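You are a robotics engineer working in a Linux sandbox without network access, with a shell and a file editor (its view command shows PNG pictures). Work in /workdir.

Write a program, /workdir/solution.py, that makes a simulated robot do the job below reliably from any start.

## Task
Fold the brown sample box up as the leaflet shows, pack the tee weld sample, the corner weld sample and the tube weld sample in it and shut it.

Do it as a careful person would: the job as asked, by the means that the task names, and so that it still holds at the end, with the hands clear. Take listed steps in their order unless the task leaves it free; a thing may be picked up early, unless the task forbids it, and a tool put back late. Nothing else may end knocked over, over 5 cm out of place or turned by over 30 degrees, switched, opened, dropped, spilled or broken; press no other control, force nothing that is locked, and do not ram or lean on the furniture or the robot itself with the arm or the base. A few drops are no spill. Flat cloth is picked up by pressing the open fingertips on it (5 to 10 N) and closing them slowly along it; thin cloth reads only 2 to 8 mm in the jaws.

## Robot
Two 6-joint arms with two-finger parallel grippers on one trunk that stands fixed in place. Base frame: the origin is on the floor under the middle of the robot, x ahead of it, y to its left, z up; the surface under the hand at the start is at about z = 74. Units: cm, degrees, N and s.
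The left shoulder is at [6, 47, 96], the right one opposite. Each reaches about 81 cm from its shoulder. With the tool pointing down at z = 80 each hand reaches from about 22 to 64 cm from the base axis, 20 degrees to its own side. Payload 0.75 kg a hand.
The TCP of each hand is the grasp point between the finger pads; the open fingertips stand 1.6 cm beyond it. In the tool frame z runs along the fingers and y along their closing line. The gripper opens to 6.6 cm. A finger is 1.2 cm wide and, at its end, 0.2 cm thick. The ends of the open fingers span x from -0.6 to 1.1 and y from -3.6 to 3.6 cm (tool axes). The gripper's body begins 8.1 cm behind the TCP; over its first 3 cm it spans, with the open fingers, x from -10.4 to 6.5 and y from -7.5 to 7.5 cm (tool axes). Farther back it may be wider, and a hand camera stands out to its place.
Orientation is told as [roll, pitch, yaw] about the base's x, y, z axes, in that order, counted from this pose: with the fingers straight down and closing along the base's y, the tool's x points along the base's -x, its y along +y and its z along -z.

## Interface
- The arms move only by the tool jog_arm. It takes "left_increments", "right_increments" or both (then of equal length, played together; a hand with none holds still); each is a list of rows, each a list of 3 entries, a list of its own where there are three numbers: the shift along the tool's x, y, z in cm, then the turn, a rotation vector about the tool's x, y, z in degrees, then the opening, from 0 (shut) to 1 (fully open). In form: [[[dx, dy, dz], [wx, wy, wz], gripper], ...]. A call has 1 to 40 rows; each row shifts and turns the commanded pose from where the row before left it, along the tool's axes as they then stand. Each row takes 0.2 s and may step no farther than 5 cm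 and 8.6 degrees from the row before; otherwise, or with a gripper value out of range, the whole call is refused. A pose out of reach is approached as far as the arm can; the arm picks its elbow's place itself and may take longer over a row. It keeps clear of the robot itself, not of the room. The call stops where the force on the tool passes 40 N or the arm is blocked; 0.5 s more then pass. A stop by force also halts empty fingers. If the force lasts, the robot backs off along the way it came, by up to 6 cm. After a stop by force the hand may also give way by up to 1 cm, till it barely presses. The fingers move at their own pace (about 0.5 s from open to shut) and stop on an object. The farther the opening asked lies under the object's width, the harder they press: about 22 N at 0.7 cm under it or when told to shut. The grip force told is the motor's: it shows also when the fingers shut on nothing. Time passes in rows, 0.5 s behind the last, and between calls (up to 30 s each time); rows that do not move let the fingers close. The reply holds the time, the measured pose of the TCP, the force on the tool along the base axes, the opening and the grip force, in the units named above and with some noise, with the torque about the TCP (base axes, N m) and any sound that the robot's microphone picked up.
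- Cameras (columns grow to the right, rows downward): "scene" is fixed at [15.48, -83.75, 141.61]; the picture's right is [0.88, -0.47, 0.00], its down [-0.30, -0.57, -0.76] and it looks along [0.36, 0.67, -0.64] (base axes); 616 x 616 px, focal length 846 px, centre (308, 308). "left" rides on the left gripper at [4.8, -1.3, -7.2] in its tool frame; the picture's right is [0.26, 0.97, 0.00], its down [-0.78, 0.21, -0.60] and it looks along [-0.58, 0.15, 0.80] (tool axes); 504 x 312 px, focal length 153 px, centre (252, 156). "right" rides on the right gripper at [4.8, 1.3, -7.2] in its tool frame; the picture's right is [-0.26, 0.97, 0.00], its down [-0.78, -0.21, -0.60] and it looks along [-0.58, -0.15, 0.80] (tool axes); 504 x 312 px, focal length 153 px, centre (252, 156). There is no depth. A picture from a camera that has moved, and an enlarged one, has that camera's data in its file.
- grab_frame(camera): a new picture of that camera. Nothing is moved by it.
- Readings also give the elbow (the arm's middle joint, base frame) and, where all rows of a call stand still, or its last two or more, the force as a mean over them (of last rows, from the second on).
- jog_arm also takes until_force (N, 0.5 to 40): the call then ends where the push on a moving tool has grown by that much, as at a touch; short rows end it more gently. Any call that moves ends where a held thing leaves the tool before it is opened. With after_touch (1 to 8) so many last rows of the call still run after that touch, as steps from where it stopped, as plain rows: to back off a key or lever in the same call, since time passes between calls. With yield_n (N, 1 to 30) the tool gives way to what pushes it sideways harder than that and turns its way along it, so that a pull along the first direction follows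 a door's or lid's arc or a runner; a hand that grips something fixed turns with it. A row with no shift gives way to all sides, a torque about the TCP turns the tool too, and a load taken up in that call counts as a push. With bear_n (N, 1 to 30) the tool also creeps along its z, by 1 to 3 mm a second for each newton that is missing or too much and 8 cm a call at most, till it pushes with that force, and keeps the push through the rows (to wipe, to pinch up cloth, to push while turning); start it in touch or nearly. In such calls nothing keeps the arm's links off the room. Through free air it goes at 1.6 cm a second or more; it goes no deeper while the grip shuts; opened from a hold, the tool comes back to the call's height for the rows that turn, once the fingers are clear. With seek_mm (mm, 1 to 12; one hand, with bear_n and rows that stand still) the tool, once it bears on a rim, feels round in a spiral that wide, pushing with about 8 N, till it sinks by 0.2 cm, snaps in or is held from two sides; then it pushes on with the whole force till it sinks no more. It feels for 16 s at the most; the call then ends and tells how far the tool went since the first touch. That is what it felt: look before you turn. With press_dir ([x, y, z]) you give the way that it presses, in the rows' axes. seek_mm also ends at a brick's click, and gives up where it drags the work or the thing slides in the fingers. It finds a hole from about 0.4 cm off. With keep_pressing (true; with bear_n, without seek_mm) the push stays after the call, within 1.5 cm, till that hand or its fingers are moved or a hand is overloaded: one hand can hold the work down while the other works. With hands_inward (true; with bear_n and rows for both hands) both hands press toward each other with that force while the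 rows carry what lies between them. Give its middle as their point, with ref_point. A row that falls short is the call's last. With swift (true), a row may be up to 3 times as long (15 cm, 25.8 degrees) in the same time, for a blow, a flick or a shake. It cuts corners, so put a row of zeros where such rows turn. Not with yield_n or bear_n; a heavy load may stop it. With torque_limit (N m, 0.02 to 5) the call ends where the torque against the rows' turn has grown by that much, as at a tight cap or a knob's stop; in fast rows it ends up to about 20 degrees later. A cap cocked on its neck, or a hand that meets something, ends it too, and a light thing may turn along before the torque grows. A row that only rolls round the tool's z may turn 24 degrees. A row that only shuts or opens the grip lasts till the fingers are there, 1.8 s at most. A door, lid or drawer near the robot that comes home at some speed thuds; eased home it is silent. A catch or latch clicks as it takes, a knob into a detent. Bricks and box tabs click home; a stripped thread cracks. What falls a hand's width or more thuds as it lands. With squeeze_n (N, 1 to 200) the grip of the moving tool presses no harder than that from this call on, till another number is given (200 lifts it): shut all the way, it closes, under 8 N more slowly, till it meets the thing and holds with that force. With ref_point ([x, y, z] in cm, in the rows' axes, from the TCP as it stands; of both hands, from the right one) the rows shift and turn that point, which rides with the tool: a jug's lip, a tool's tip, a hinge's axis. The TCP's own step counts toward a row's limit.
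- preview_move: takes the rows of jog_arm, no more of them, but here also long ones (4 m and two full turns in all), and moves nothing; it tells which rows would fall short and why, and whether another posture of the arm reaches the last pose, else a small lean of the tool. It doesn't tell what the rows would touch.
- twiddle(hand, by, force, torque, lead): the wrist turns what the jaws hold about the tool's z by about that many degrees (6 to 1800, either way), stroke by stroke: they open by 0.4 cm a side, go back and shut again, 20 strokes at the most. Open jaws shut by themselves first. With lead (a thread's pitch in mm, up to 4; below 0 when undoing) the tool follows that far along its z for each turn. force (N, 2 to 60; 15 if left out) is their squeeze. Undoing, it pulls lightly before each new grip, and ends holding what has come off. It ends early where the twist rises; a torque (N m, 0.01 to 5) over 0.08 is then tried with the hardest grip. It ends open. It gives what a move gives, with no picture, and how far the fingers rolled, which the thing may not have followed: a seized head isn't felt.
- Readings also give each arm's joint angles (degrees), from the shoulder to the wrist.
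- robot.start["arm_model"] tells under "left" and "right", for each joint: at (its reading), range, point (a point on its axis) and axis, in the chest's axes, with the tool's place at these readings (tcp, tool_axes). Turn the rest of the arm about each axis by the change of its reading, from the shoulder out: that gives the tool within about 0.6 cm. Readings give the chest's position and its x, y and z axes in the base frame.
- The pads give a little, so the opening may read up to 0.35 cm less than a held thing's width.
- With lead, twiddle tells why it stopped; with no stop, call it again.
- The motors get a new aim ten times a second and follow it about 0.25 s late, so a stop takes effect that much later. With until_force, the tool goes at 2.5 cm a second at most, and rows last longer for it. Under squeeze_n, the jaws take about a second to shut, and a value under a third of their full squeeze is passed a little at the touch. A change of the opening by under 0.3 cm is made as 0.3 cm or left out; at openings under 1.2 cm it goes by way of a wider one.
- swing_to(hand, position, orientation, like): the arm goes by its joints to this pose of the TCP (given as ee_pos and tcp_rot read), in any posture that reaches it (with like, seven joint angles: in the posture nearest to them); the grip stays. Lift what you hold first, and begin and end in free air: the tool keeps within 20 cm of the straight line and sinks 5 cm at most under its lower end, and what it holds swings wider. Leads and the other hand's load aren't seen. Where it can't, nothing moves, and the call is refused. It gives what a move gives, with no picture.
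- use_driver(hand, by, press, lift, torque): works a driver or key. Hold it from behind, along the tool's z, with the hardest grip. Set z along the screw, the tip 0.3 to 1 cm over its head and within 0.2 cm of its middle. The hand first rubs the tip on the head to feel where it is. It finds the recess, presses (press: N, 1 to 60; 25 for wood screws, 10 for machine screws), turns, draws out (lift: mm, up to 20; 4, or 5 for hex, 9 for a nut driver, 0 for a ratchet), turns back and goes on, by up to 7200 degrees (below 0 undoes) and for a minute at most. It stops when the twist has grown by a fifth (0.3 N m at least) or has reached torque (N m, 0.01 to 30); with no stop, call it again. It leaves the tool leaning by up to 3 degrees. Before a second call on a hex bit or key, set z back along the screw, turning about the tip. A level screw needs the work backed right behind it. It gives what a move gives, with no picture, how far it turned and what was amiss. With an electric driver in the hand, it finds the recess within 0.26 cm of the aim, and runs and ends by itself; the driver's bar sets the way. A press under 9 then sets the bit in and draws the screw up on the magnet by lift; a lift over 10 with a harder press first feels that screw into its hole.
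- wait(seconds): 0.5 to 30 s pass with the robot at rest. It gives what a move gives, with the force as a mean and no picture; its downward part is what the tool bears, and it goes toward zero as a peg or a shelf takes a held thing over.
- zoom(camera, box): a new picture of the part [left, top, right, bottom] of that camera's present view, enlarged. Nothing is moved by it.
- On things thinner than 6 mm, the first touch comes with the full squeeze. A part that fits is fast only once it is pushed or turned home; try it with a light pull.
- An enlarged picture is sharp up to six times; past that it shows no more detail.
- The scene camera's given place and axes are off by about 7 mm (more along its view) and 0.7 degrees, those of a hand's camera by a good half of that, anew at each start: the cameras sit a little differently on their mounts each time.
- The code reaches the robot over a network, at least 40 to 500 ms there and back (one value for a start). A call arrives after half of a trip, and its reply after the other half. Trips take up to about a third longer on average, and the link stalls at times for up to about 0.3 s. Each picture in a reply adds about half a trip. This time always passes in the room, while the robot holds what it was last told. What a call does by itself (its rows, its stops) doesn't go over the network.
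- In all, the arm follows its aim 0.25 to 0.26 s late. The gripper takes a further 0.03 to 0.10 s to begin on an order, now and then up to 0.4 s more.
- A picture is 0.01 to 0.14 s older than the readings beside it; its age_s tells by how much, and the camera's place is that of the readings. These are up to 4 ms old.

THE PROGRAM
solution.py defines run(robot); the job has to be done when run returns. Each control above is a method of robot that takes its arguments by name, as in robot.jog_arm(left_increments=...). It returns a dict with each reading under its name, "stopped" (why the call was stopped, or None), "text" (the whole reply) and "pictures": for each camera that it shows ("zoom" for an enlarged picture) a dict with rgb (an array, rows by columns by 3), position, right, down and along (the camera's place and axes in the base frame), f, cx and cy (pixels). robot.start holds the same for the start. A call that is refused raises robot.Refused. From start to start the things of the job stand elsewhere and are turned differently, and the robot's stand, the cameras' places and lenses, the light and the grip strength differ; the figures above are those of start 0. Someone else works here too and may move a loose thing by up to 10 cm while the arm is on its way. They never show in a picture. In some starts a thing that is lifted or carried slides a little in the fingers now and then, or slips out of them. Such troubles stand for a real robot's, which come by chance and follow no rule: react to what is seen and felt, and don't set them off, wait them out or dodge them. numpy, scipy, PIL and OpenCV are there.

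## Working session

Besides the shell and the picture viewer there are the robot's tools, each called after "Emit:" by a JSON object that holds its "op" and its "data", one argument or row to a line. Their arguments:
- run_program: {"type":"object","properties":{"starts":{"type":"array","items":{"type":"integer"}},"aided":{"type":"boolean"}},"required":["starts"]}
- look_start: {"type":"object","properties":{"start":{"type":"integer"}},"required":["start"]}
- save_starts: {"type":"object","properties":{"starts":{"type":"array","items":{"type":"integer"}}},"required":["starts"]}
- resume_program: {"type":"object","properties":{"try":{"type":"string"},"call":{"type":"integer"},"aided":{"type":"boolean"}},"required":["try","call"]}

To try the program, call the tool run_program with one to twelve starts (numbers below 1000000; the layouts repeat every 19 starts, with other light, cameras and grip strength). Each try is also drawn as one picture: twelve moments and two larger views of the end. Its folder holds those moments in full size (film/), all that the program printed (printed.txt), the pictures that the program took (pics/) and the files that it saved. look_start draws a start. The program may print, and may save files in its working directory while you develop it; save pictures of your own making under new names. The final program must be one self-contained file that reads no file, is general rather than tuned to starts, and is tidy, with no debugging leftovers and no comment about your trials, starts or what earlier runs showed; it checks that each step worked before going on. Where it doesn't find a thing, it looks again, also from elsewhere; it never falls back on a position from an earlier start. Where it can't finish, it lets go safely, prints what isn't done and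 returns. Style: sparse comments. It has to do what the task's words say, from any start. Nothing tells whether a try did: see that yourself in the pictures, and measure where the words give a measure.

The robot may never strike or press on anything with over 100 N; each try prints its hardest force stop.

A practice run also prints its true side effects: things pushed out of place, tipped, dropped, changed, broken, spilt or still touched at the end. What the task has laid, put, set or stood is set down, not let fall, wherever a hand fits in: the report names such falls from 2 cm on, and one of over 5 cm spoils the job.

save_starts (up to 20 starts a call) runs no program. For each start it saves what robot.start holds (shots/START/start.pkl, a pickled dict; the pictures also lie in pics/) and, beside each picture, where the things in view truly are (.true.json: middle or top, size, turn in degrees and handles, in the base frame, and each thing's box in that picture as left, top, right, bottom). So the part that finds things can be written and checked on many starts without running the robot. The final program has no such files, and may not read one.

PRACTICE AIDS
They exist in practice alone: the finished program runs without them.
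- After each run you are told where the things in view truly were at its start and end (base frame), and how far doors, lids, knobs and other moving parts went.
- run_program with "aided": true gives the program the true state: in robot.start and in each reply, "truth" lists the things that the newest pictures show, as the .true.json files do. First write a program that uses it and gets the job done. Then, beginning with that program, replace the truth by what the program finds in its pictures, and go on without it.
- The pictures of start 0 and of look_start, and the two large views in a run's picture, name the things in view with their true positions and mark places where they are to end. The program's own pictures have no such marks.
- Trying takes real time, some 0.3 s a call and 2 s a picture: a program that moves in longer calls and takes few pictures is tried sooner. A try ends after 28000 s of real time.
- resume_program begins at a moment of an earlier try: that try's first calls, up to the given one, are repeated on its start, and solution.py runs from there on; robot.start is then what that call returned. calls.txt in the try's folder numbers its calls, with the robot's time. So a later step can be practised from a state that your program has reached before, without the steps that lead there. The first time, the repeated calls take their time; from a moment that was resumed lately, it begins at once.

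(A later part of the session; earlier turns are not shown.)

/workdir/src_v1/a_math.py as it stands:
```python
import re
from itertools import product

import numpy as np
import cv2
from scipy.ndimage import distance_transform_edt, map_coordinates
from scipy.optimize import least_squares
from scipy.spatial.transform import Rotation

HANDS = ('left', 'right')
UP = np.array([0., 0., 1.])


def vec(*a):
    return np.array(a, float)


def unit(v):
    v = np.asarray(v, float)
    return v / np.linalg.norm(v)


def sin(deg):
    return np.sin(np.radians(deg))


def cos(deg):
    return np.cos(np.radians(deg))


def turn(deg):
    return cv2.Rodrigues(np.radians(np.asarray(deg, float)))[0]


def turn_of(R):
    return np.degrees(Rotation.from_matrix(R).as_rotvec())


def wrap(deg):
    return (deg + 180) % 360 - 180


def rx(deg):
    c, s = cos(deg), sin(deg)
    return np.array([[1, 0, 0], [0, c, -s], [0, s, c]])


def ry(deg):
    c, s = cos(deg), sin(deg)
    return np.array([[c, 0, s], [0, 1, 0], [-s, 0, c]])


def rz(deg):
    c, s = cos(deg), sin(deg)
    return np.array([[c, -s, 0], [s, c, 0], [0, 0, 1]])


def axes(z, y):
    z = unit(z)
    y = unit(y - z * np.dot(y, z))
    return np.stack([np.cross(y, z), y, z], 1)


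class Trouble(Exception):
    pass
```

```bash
        return (np.abs(corners[:, :2] - (0, 0.2)) < (8.2, 4.2)).all()

    def pack(self, name):
        goals = [(*SLOTS[name], yaw) for yaw in range(-270, 271, 90 if name == 'tube' else 180)]
        self.transfer(name, lambda: goals, [[]] + [[(19 * s, y) for y in ys] for s in SIDES for ys in ([0], [16, 0])])

    def in_the_way(self, name, swept):
        return name not in self.samples or length(swept[:, :2] - self.samples[name][:2]).min() < 5.5

    def park(self, name, swept):
        """Sets a sample down clear of where the card will be."""
        def goals():
            spots, here = GRID[::6, ::6].reshape(-1, 3), self.samples[name]
            things = [(swept, 7.5), (self.leaflet, 12)] + [(place[None], 9) for other, place in self.samples.items() if other != name]
            free = np.all([length(spots[:, None, :2] - points[:, :2]).min(1, initial=99) > gap for points, gap in things], 0)
            handy = np.min([np.abs(length(spots[:, :2] - arm.shoulder[:2]) - 40) for arm in self.rig.arms.values()], 0) < 17
            spots = sorted(spots[free & handy & (self.inland(spots) > 6) & (spots[:, 0] > 26)], key=lambda spot: length(spot[:2] - here[:2]))
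            if not spots:
                raise Trouble('there is no room for the %s sample' % name)
            return [(*self.box.local(spot)[:2], wrap(here[2] - self.box.place[2]) + twist) for spot in spots[:8] for twist in (0, 60, -60)]

        self.transfer(name, goals, [[]])


E
cat > src/i_all.py <<'E'
# ---------------------------------------------------------------- the whole job

class Job(Packer):
    def choose_place(self, angles, liked, feet, plans):
        """The place nearest to the liked one (or its mirror image) where the table bears the feet and the hands can do the steps."""
        now, best = self.box, (-np.inf, None)
        self.box = Box(now.place, angles)
        plans = [plan() for plan in plans]
        changes = np.array(list(product(np.arange(-12, 12.1, 1.5), np.arange(-18, 18.1, 1.5), range(-24, 25, 6))))
        costs = length(changes / (7, 7, 20))
        places = liked + changes
        for cost, place in sorted(zip(np.r_[costs, costs + 1], np.r_[places, places * (1, -1, -1) + (0, 0, 180)]), key=lambda c: c[0]):
            if 2 - cost <= best[0]:
                break
            self.box = Box(place, angles)
            if self.inland(self.box.world(feet)).min() > 0 and apart(self.card_balls(), self.leaflet) > 1:
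                margin = 2
                for i, plan in enumerate(plans):
                    margin = min(margin, (self.share(*plan) or [-np.inf])[0])
                    if margin - cost <= best[0]:
                        plans.insert(0, plans.pop(i))
                        break
                else:
                    best = (margin - cost, place, margin)
        self.box = now
        note('place', best)
        if best[1] is None:
            raise Trouble('there is no room to fold the box')
        return best[1]

    def plan_places(self):
        """Where the tray is folded, the back wall raised, the wings folded and the box packed and shut."""
        edges = [(s * 14.6, y, 0) for s in SIDES for y in (-1, 1)] + [(s * 3, -15.6, 0) for s in SIDES]
        base = [(s * 6, y, 0) for s in SIDES for y in (-3.5, 20)]
        folding = self.choose_place({**WALLS, 'front': 44, **dict.fromkeys(EARS, -20)}, vec(41.5, 1, -36), edges, [
            *[partial(self.side_plan, s) for s in SIDES], *[partial(self.ear_plan, name) for name in EARS],
            *[partial(self.front_plan, way) for way in (self.raise_way, self.roll_way)]])
        rearing = self.choose_place({**WALLS, **TRAY}, vec(38, 1, -36), base, [self.tilt_plan])
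        bending = self.choose_place({**WALLS, **TRAY, 'back': 42}, vec(34, -6, -36), base,
                                    [partial(plan, name) for plan in (self.bend_plan, self.crease_plan) for name in LEAVES])
        shutting = self.choose_place({**WALLS, **TRAY, 'back': 40, 'flap': 60, **dict.fromkeys(LEAVES[:2], 95)}, vec(35, -1, -33),
                                     np.multiply(base, (1, 1.6, 1))[::2], [self.shut_plan])
        return folding, rearing, bending, shutting

    def bring(self, place, within):
        """Drags or carries the box to a place, unless it is near enough."""
        for _ in range(8):
            if self.box.off(place) < within:
                return
            (self.carry if self.locked else self.drag)(place)
            within = max(within, 1.5)
        raise Trouble('the box does not come to its place')

    def clear_the_way(self, places):
        stops = [self.box.place, *self.drag_stops(places[0]), *places]
        swept = np.concatenate([Box(a).towards(b, t).bent(TRAY if i >= len(stops) - 4 else {}).spots()[::2]
                                for i, (a, b) in enumerate(zip(stops, stops[1:])) for t in np.linspace(0, 1, 9)])
        for name in SAMPLES:
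            self.insist('put the %s sample aside' % name, partial(self.park, name, swept), lambda: not self.in_the_way(name, swept), tries=6)

    def reached(self, name, angle):
        return lambda: self.box.angles[name] > angle

    def fold_tray(self, place):
        bring = partial(self.bring, place)
        for s in SIDES:
            self.insist('fold a side up', partial(self.fold_side, s), self.reached(('side', s), 76), bring)
        save(self, 'sides')
        for name in EARS:
            self.insist('fold an ear in', partial(self.fold_ear, name), self.reached(name, 62), bring)
        save(self, 'ears')
        self.insist('raise the front wall', self.raise_front, self.reached('front', 28), bring)
        save(self, 'raised')
        self.insist('lock the front wall', self.lock_front, lambda: self.locked, bring)

    def lock_front(self):
        if self.whim or min(self.box.angles['side', s] for s in SIDES) < 82:
            self.right_sides()
        self.roll_front()

    def fold_leaf(self, name):
        (self.bend if self.box.angles[name] < 24 else self.crease)(name)

    def fold_lid(self, rearing, bending):
        self.insist('raise the back wall', self.raise_back, lambda: self.box.angles['back'] + self.box.angles['base'] > 30, partial(self.bring, rearing))
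        save(self, 'back')
        for least in ((24, 24, 24), (86, 86, 50)):
            for name, angle in zip(LEAVES, least):
                self.insist('fold the wings and the flap', partial(self.fold_leaf, name), self.reached(name, angle),
                            partial(self.bring, bending) if self.box.angles['base'] < 10 else None)
            save(self, 'leaves%d' % angle)

    def prepare(self):
        self.find_things()
        views = self.take_stock(4)
        self.table = table_sides(views)
        self.spot_samples(views)
        self.places = self.plan_places()
        save(self, 'survey')
        self.clear_the_way(self.places)
        self.insist('bring the blank within reach', partial(self.bring, self.places[0], 1.5), lambda: self.box.off(self.places[0]) < 2)
        self.take_stock(4)
        save(self, 'placed')

    def finish(self, place):
        self.insist('bring the box within reach', partial(self.bring, place, 0), lambda: self.box.off(place) < 2 and self.box.angles['base'] < 10)
        save(self, 'carried')
        for name in SAMPLES:
            self.insist('pack the %s sample' % name, partial(self.pack, name), partial(self.packed, name), tries=7)
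        save(self, 'packed')
        self.insist('shut the lid', self.shut, lambda: min(self.box.angles['back'], self.box.angles['lid']) > 78, tries=2)
        self.withdraw()

    def work(self):
        self.prepare()
        self.fold_tray(self.places[0])
        save(self, 'tray')
        self.fold_lid(*self.places[1:3])
        self.finish(self.places[3])


E
cat > dev/x4.py <<'E'
exec(open('/workdir/dev/lib.py').read()); exec(open('/workdir/dev/fake.py').read())
LF=pickle.load(open('/workdir/dev/leaflets.pkl','rb')); HU=pickle.load(open('/workdir/dev/hulls.pkl','rb'))
def snap(*a,**k): pass
peek=save=spotted=looked=snap
def mock(n,place=None):
    F=Fake(start(n)); j=Job(F); T=truth_of(n); j.box=Box(place or [*T['box']['centre'][:2],T['box']['yaw']]); j.leaflet=LF[n]; j.table=HU[n]
    j.samples={k:vec(*T[k+' weld sample']['centre'][:2],T[k+' weld sample']['yaw']) for k in SAMPLES}
    j.view=lambda h:None
    def relook(): j.doubts=[]; return 0
    j.relook=relook; j.spot_samples=lambda *a:j.samples
    return F,j
if __name__=='__main__' and len(sys.argv)>1:
  for n in eval(sys.argv[1]):
    F,j=mock(n); out=[]
    def note(*a): out.append(f'{a[1][1]} m{a[1][2]:.1f} {time.time()-t:.0f}s' if a[1][1] is not None else 'NONE')
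    t=time.time()
    try: j.plan_places()
    except Trouble: pass
    print(n,*out,flush=True)
E
timeout 550 python3 dev/x4.py "[8,13,10]"
```

```text
8 [ 37.    3.5 228. ] m1.7 25s [ 38.   1. -36.] m2.0 25s [ 32.5  -7.5 -36. ] m1.9 26s [ 35.  -1. -33.] m2.0 27s
13 [ 38.5  -6.5 -42. ] m1.7 8s [ 38.   1. -36.] m2.0 8s [ 32.5  -7.5 -36. ] m1.9 9s [ 35.  -1. -33.] m2.0 9s
10 [ 43.    6.5 240. ] m1.1 8s [ 38.   1. -36.] m2.0 8s [ 34.   9. 222.] m2.0 11s [ 39.5   0.5 -33. ] m2.0 11s
```

```bash
cd /workdir && ls && wc src/*.py dev/*.py && cat src/a_math.py src/b_arm.py src/c_box.py
```

```text
__pycache__
dev
pics
runs
shots
solution.py
src
src_v1
start0
    72    176   1324 src/a_math.py
   209   1496  11083 src/b_arm.py
   114    667   5449 src/c_box.py
   324   2344  17547 src/d_sight.py
   401   2540  20735 src/e_job.py
   292   2252  17099 src/f_fold.py
   204   1545  11847 src/g_lid.py
   132    939   8120 src/h_pack.py
   121    645   6291 src/i_all.py
    21     67   1349 dev/base.py
    12     33    999 dev/blank.py
    67    319   4173 dev/dbg.py
    28     72   1402 dev/e1.py
    18     47   1140 dev/e10.py
    36    102   1971 dev/e11.py
    13     34    578 dev/e2.py
    24     52   1405 dev/e3.py
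    23     73   1309 dev/e4.py
    19     74   1126 dev/e5.py
    15     31    652 dev/e6.py
    27     59   1239 dev/e7.py
    19     41    984 dev/e8.py
    20     36    825 dev/e9.py
     9     31    452 dev/f1.py
    21     65   1815 dev/f2.py
     4      5     66 dev/f3.py
    23     60   1111 dev/f3_air.py
    40    245   2658 dev/f4.py
    11     27    482 dev/f5.py
    25    147   1846 dev/fake.py
    31    101   1827 dev/g1.py
   173   1371  10162 dev/g_lid_air.py
    15     59    863 dev/geom.py
    32    100   1782 dev/kin.py
    21     87   1435 dev/lib.py
    68    249   3601 dev/lib0.py
    10     34    350 dev/mock.py
    13     54    614 dev/mont.py
    20     54   1973 dev/outl.py
    43    147   3431 dev/pnp.py
    26     71   1220 dev/rect.py
     8     20    454 dev/t1.py
    17     49    841 dev/t10.py
    11     31    737 dev/t11.py
    22     91   1077 dev/t2.py
    13     30    881 dev/t3.py
    23     77   1349 dev/t4.py
    11     31    631 dev/t5.py
    37    122   2745 dev/t6.py
     8     21    504 dev/t7.py
    19     66   1116 dev/t8.py
    17     73   1168 dev/t9.py
    15     47   1020 dev/top.py
    16     40    624 dev/u1.py
    14     35   1010 dev/u2.py
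     8     29    376 dev/u3.py
     7     23    674 dev/u4.py
    12     38    561 dev/u5.py
    14     49    845 dev/u6.py
    13     45    714 dev/u7.py
    17     60   1142 dev/v1.py
     5     24    282 dev/v2.py
    15     62    720 dev/w1.py
     9     27    750 dev/w2.py
    16     83   1090 dev/w3.py
    24    177   1444 dev/w4.py
    22     73   1189 dev/x1.py
    18     56    930 dev/x2.py
    15     52    940 dev/x3.py
    19     68    958 dev/x4.py
  3241  18150 181107 total
import re
from functools import partial
from itertools import product

import numpy as np
import cv2
from scipy.ndimage import map_coordinates
from scipy.optimize import least_squares
from scipy.spatial import ConvexHull
from scipy.spatial.transform import Rotation

HANDS = ('left', 'right')
UP = np.array([0., 0., 1.])


def vec(*a):
    return np.array(a, float)


def unit(v):
    v = np.asarray(v, float)
    return v / np.linalg.norm(v)


def sin(deg):
    return np.sin(np.radians(deg))


def cos(deg):
    return np.cos(np.radians(deg))


def turn(deg):
    return cv2.Rodrigues(np.radians(np.asarray(deg, float)))[0]


def turn_of(R):
    return np.degrees(Rotation.from_matrix(R).as_rotvec())


def wrap(deg):
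    return (deg + 180) % 360 - 180


def about(axis, deg):
    i, j, c, s = (axis + 1) % 3, (axis + 2) % 3, cos(deg), sin(deg)
    R = np.zeros(np.shape(deg) + (3, 3))
    R[..., axis, axis], R[..., i, i], R[..., j, j], R[..., j, i], R[..., i, j] = 1, c, c, s, -s
    return R


rx, ry, rz = (partial(about, axis) for axis in range(3))


def bearing(deg):
    return vec(cos(deg), sin(deg), 0)


def length(v):
    return np.linalg.norm(v, axis=-1)


def axes(z, y):
    z = unit(z)
    y = unit(y - z * np.dot(y, z))
    return np.stack([np.cross(y, z), y, z], 1)


class Trouble(Exception):
    pass


# ---------------------------------------------------------------- arms

DOWN = np.diag([-1., 1., -1.])
UPPER, UPPER_BEND, FORE, WRIST = 30.59, 11.23, 30.0, 19.98
TIP = vec(0.45, 0, 1.61)
SPAN = 6.6
FRICTION = vec(0.28, 0.7, 0.55, 0.1, 0.13, 0.24)
STIFFNESS = vec(43, 265, 227, 10, 37, 10.4)
LIMITS = np.array([[-170, 170], [-100, 68], [25, 174], [-170, 170], [12, 123], [-171, 171]])
FINGER_BALLS = np.array([(0, 0, -1.2, 0.8), (0, 0.2, -3.2, 1.5), (-0.2, 0.6, -6.2, 2.5)])
HAND_BALLS = np.r_[FINGER_BALLS, FINGER_BALLS * [1, -1, 1, 1],
                   [(-0.45, 0, -11.7, 3.8), (-0.45, 4.8, -11.7, 3.3), (-0.45, -4.8, -11.7, 3.3), (4.5, 0, -9.4, 2.0),
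                    (-8.7, 0, -13.2, 3.2), (-4.5, 0, -15, 2.5), (-0.45, 0, -17, 3.6), (-0.45, 0, -21.6, 3.6)]]
JAW_SHIFTS = np.outer(np.repeat([1, -1, 0], [3, 3, 8]), (0, SPAN / 2, 0))


class Arm:
    """Kinematics and state of one arm. Poses are those of the middle of the fingertips."""

    def __init__(self, name, reading):
        self.name = name
        self.side = 1 if name == 'left' else -1
        self.shoulder = np.add(reading['chest position'], reading['arm_model'][name]['point'][1])
        self.offset, self.mount, self.drift = np.zeros((3, 6))
        self.read(reading)
        picture, (p, R) = reading['pictures'][name], self.told
        self.camera = ((picture['position'] - p) @ R - TIP, R.T @ np.stack([picture[k] for k in ('right', 'down', 'along')], 1))
        self.grip = min(1., self.gap / SPAN)
        self.resume()

    def read(self, r):
        a, s = r[self.name + '_joint angles'], -self.side
        rough = vec(s * a[0], a[1], a[3], s * a[4], a[5], s * a[6])
        R = Rotation.from_euler('xyz', r[self.name + '_tcp_rot'], degrees=True).as_matrix() @ DOWN
        self.told = (vec(*r[self.name + '_ee_pos']), R)
        fine = self.ik(self.told[0] + R @ TIP, R, rough)
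        self.q = fine if fine is not None and np.abs(fine - rough).max() < 0.4 else rough
        self.gap = r[self.name + '_finger_gap']
        self.force = vec(*r[self.name + '_wrist_force'])

    def chain(self, q):
        q = np.moveaxis(q, -1, 0)
        A = rz(q[0])
        elbow = self.shoulder + (A @ ry(q[1] + UPPER_BEND))[..., 2] * UPPER
        F = A @ ry(q[1] + q[2] - 90)
        return elbow, elbow + F[..., 0] * FORE, F @ rx(q[3]) @ ry(q[4]) @ rx(q[5]) @ ry(90)

    def fk(self, q):
        _, wrist, R = self.chain(q)
        return wrist + R @ (TIP + [0, 0, WRIST]), R

    def pose(self):
        return self.fk(self.q + self.offset)

    def solve(self, p, R):
        """The joint angles for poses, with the wrist bent the usual way; NaN where out of reach."""
        d = p - R @ (TIP + [0, 0, WRIST]) - self.shoulder
        far = np.where((length(d) > 8) & (length(d) < UPPER + FORE - 0.1), length(d), np.nan)
        waist = np.degrees(np.arctan2(d[..., 1], d[..., 0]))
        upper = np.degrees(np.arctan2(length(d[..., :2]), d[..., 2]) - np.arccos((UPPER**2 + far**2 - FORE**2) / (2 * UPPER * far)))
        bend = 180 - np.degrees(np.arccos((UPPER**2 + FORE**2 - far**2) / (2 * UPPER * FORE)))
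        M = (rz(waist) @ ry(upper + bend - 90)).swapaxes(-1, -2) @ R @ ry(-90)
        wrist = np.arctan2(M[..., 1, 0], -M[..., 2, 0]), np.arccos(M[..., 0, 0].clip(-1, 1)), np.arctan2(M[..., 0, 1], M[..., 0, 2])
        return np.stack([waist, upper - UPPER_BEND, bend + UPPER_BEND, *np.degrees(wrist)], -1)

    def ik(self, p, R, near):
        """The joint angles for a pose that lie nearest to the given ones, or None."""
        q = self.solve(p, R)
        options = [near + wrap(o - near) for o in (q, q * [1, 1, 1, 1, -1, 1] + [0, 0, 0, 180, 0, 180])]
        return None if np.isnan(q).any() else min(options, key=lambda o: np.abs(o - near).sum())

    def ease(self, q):
        """How many degrees postures stay away from the joints' ends and from a stretched arm or wrist."""
        return np.nan_to_num(np.minimum(q - LIMITS[:, 0], LIMITS[:, 1] - q).min(-1), nan=-99)

    def balls(self, q, grip):
        elbow, wrist, R = (a[..., None, :] if i < 2 else a for i, a in enumerate(self.chain(q)))
        hand = HAND_BALLS[:, :3] + np.multiply.outer(grip, JAW_SHIFTS) + TIP + [0, 0, WRIST]
        centres = np.concatenate([wrist + hand @ R.swapaxes(-1, -2), wrist + (elbow - wrist) * vec(0.25, 0.5, 0.75, 1)[:, None]], -2)
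        return np.concatenate([centres, np.ones_like(centres[..., :1]) * np.r_[HAND_BALLS[:, 3], [4.5] * 4][:, None]], -1)

    def bodies(self, q, grip, push=np.zeros(3)):
        """The arm's balls where it truly is, and where its command puts it for the robot's own guard."""
        bend = self.give(q, push) * (length(push) > 4)[..., None] if push.any() else 0
        return np.stack([self.balls(q, grip), self.balls(q - self.offset + bend + [0, -1, -0.5, 0, 0, 0], grip)], -3)

    def give(self, q, push):
        """How far the joints yield when the fingertips push with this force."""
        tips = self.fk(q[..., None, :] + 0.01 * np.eye(7, 6))[0]
        levers = (tips[..., :6, :] - tips[..., 6:, :]) / np.radians(0.01) / 100
        return np.degrees((levers * push[..., None, :]).sum(-1) / STIFFNESS)

    def trail(self, q):
        """How far the command has to lead the joints, for their weight and for their friction on the present heading."""
        elbow, wrist, R = self.chain(q)
        load = (1.5 * (elbow - self.shoulder) + wrist - elbow + 5 * R[:, 2]) @ rz(q[0])[:, 0] / 40 - 1.37
        sag = vec(0, -1.15 - 0.7 * load, -0.45, np.cross(R[:, 2], UP) @ (wrist - elbow) / 21, 0, 0)
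        return sag + self.drift + (FRICTION + vec(0, 0.5 * load, 0, 0, 0, 0)) * self.heading

    def orders(self, path, gently=False):
        """The poses to command for a path, with the joints' sag, friction and give made up for."""
        q, out = self.q, []
        for p, R, grip, push in path:
            want = self.ik(p, R, q + self.offset)
            bend = self.give(want, push) if push.any() else np.zeros(6)
            want = want - self.offset
            drive = want - q + (bend - self.bend) * (np.abs(want - q) < 0.03) * ((FRICTION < 0.3) | (np.linalg.norm(push) > 8))
            swing = 0.25 if gently else 2
            self.heading = np.clip(self.heading + np.clip(drive / 0.06, -swing, swing), -1, 1)
            q, self.bend, self.push, self.goal, self.grip = want, bend, push, (p, R), grip
            P, Q = self.fk(q + bend + self.trail(q))
            out.append((P - Q @ TIP, Q, grip))
        return out

    def rows(self, orders):
        out = []
        for P, Q, grip in orders:
            p, R = self.cmd
            out.append([(R.T @ (P - p)).tolist(), turn_of(R.T @ Q).tolist(), float(grip)])
            self.cmd = (P, Q)
        return out

    def resume(self):
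        self.cmd, self.goal, self.heading = self.told, self.pose(), np.zeros(6)
        self.push, self.bend = np.zeros(3), np.zeros(6)

    def lag(self):
        q = self.ik(self.cmd[0] + self.cmd[1] @ TIP, self.cmd[1], self.q)
        return np.zeros(6) if q is None else q - self.q

    def learn_sag(self, before):
        moved = (np.abs(self.q - before) > 1.0) & (np.abs(self.heading) > 0.99)
        self.drift = self.drift + 0.4 * moved * np.clip(self.lag() - self.trail(self.q), -1, 1)


class Rig:
    def __init__(self, robot):
        self.robot = robot
        self.arms = {h: Arm(h, robot.start) for h in HANDS}
        self.reply, self.heard, self.carrying = robot.start, '', None

    def __getitem__(self, hand):
        return self.arms[hand]

    def take(self, reply):
        self.reply = reply
        self.heard += ' '.join(re.findall(r'heard:(.*)', reply['text']))
        for arm in self.arms.values():
            arm.read(reply)

    def move(self, ways, step=1.5, spin=6., free=False, rest=0, **options):
        """Moves the hands together through their waypoints (p, R, opening, push); None keeps a value."""
        last = {h: (*self[h].goal, self[h].grip, self[h].push) for h in ways}
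        paths = {h: [] for h in ways}
        for k in range(max(map(len, ways.values()))):
            ends, n = {}, 1
            for h, way in ways.items():
                point = tuple(way[k]) if k < len(way) else ()
                ends[h] = [old if new is None else new for old, new in zip(last[h], (point + (None,) * 4))]
                n = max(n, int(np.ceil(max(np.linalg.norm(ends[h][0] - last[h][0]) / step,
                                           np.linalg.norm(turn_of(last[h][1].T @ ends[h][1])) / spin,
                                           np.linalg.norm(ends[h][3] - last[h][3]) / 3))))
            for h, (P, Q, G, F) in ends.items():
                p, R, g, f = last[h]
                w = turn_of(R.T @ Q)
                paths[h] += [(p + (P - p) * t, R @ turn(w * t), g + (G - g) * t, f + (F - f) * t)
                             for t in np.arange(1, n + 1) / n]
                last[h] = (P, Q, G, F)
        return self.play({h: path + path[-1:] * rest for h, path in paths.items()}, free, **options)

    def play(self, paths, free=False, gently=False, **options):
        before = {h: self[h].q for h in paths}
        if any(np.isnan(self[h].solve(*map(np.array, list(zip(*path))[:2]))).any() for h, path in paths.items()):
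            raise Trouble('a hand cannot reach that far')
        orders = {h: self[h].orders(path, gently) for h, path in paths.items()}
        while any(orders.values()):
            standing = {h: (*self[h].cmd, self[h].grip) for h in HANDS}
            try:
                self.take(self.robot.jog_arm(**{h + '_increments': self[h].rows(todo[:40]) for h, todo in orders.items()}, **options))
            except self.robot.Refused as refusal:
                for h in HANDS:
                    self[h].cmd, self[h].goal = standing[h][:2], self[h].pose()
                raise Trouble('a move was refused: %s' % refusal)
            stop = self.reply['stopped']
            if stop and 'left the tool' in stop and not self.carrying:
                orders = self.catch_up(orders, standing, int(re.search(r'row (\d+)', stop).group(1)) - 1)
            elif stop or 'out of reach' in self.reply['text']:
                for arm in self.arms.values():
                    arm.resume()
                raise Trouble('a hand was stopped: %s' % stop)
            else:
                orders = {h: todo[40:] for h, todo in orders.items()}
        for h in paths if free else ():
            self[h].learn_sag(before[h])

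    def catch_up(self, orders, standing, done):
        """The orders left after a stop, which has set both commands to the measured poses."""
        count = len(next(iter(orders.values()))) - done
        rest = {h: orders[h][done:] if h in orders else [standing[h]] * count for h in HANDS}
        for h, todo in rest.items():
            (p, R), (P, Q, grip) = self[h].told, todo[0]
            self[h].cmd = (p, R)
            todo[:0] = [(p + (P - p) * t, R @ turn(turn_of(R.T @ Q) * t), grip) for t in (0.25, 0.5, 0.75)]
        return rest

    def wait(self, seconds):
        self.take(self.robot.wait(seconds=seconds))


# ---------------------------------------------------------------- the box

TABLE = 74.0
HALF_CARD = 0.15
SIDE_X, SIDE_END, EAR_Y, WALL_Y, HEIGHT = 9.15, 13.05, 5.32, 5.65, 3.91
TOP_Y, INNER_Y, INNER_END = 9.56, 10.24, 13.81
WING_X, WING_END, FLAP_Y, FLAP_END = 8.77, 11.83, 19.87, 22.9
MIDDLE = vec(0, 4, 0)


def mirrored(half):
    return half + [(-x, y) for x, y in half[::-1]]


def blank_panels():
    """Per panel: parent, direction away from its crease, the crease's distance, outline on the flat blank."""
    panels = {
        'base': (None, (0, -1), -WALL_Y, mirrored([(SIDE_X, -WALL_Y), (SIDE_X, WALL_Y)])),
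        'front': ('base', (0, -1), WALL_Y, mirrored([(9.27, -TOP_Y), (9.27, -6.18), (SIDE_X, -WALL_Y)])),
        'top': ('front', (0, -1), TOP_Y, mirrored([(8.85, -INNER_Y), (8.85, -TOP_Y)])),
        'inner': ('top', (0, -1), INNER_Y, mirrored([(8.56, -INNER_END), (8.85, -INNER_Y)])),
        'back': (None, (0, 1), WALL_Y, mirrored([(SIDE_X, WALL_Y), (SIDE_X, TOP_Y)])),
        'lid': ('back', (0, 1), TOP_Y, mirrored([(WING_X, TOP_Y), (WING_X, FLAP_Y)])),
        'flap': ('lid', (0, 1), FLAP_Y, mirrored([(8.2, FLAP_Y), (7.08, FLAP_END)]))}
    for s in (1, -1):
        for name, parent, away, crease, outline in (
                ('side', 'base', (s, 0), SIDE_X, [(SIDE_X, -5.33), (SIDE_END, -5.33), (SIDE_END, 5.33), (SIDE_X, 5.33)]),
                ('front ear', ('side', s), (0, -1), EAR_Y,
                 [(9.47, -10.27), (11.82, -10.27), (12.85, -8.28), (12.85, -EAR_Y), (9.47, -EAR_Y)]),
                ('back ear', ('side', s), (0, 1), EAR_Y, [(9.48, EAR_Y), (12.85, EAR_Y), (12.85, 7.95), (11.87, 9.9), (9.48, 9.9)]),
                ('tab', 'inner', None, 0, [(3.46, -14.11), (6.57, -14.11), (6.75, -INNER_END), (3.29, -INNER_END)]),
                ('wing', 'lid', (s, 0), WING_X, [(WING_X, 10.15), (9.35, 10.3), (9.97, 10.71), (10.61, 11.42), (11.23, 12.32),
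                                                 (WING_END, 13.56), (WING_END, 17.94), (WING_X, 19.13)])):
            panels[name, s] = (parent, away, crease, [(s * x, y) for x, y in outline][::s])
    return panels


class Panel:
    def __init__(self, parent, away, crease, outline):
        self.parent, self.away = parent, away and vec(*away, 0)
        self.pivot = away and self.away * crease + UP * HALF_CARD
        self.corners = np.c_[outline, np.full(len(outline), HALF_CARD)]
        sides = np.roll(self.corners, -1, 0) - self.corners
        self.normals = np.array([unit(np.cross(d, UP)) for d in sides])
        counts = (np.linalg.norm(sides, axis=1) / 0.4).astype(int)
        self.rim = np.array([a + d * (i + 0.5) / n for a, d, n in zip(self.corners, sides, counts) for i in range(n)])
        self.rim_normals = np.repeat(self.normals, counts, 0)
        middle = self.corners.mean(0)
        self.spots = np.r_[self.rim[::4], (self.rim[::10] + middle) / 2, [middle]]

    def holds(self, points):
        return (points @ self.normals.T < (self.corners * self.normals).sum(1)).all(-1)


PANELS = {name: Panel(*data) for name, data in blank_panels().items()}
CREASES = [name for name, panel in PANELS.items() if panel.away is not None]


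class Box:
    """Place (x, y, yaw) and crease angles. Its own axes: X along the long side, Y towards the lid.
    The angles of the base and the back wall both count from the table, about the crease between them."""

    def __init__(self, place, angles=()):
        self.place = np.array(place, float)
        self.angles = {**dict.fromkeys(CREASES, 0.), **dict(angles)}
        self.origin, self.axes = vec(*self.place[:2], TABLE), rz(self.place[2])

    def bent(self, angles):
        return Box(self.place, {**self.angles, **angles})

    def world(self, p):
        return self.origin + np.asarray(p, float) @ self.axes.T

    def spots(self):
        return np.concatenate([PANELS[name].spots @ R.T + t for name, (R, t) in self.frames().items()])

    def off(self, place):
        """How far the box is from a place, with three degrees counting as a centimetre."""
        return max(length(self.place[:2] - place[:2]), abs(wrap(self.place[2] - place[2])) / 3)

    def towards(self, place, share):
        """The box part of the way to a place, turning about the middle of the blank."""
        a, b = self.world(MIDDLE), Box(place).world(MIDDLE)
        return centred(a + (b - a) * share, self.place[2] + wrap(place[2] - self.place[2]) * share).bent(self.angles)

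    def local(self, p):
        return (np.asarray(p, float) - self.origin) @ self.axes

    def frames(self):
        frames = {None: (self.axes, self.origin)}
        for name, panel in PANELS.items():
            R, t = frames[panel.parent]
            if self.angles.get(name):
                Q = turn(np.cross(panel.away, UP) * self.angles[name])
                R, t = R @ Q, t + R @ (panel.pivot - Q @ panel.pivot)
            frames[name] = (R, t)
        del frames[None]
        return frames


def centred(middle, yaw):
    return Box((*(middle - rz(yaw) @ MIDDLE)[:2], yaw))


def card_depth(frames, eye, rays):
    """How far along each ray the nearest panel lies."""
    depth = np.full(len(rays), np.inf)
    for name, (R, t) in frames.items():
        o, d = (eye - t) @ R, rays @ R
        far = (HALF_CARD - o[2]) / np.where(np.abs(d[:, 2]) < 1e-6, 1e-6, d[:, 2])
        depth = np.where((far > 0) & (far < depth) & PANELS[name].holds(o + d * far[:, None]), far, depth)
    return depth
```

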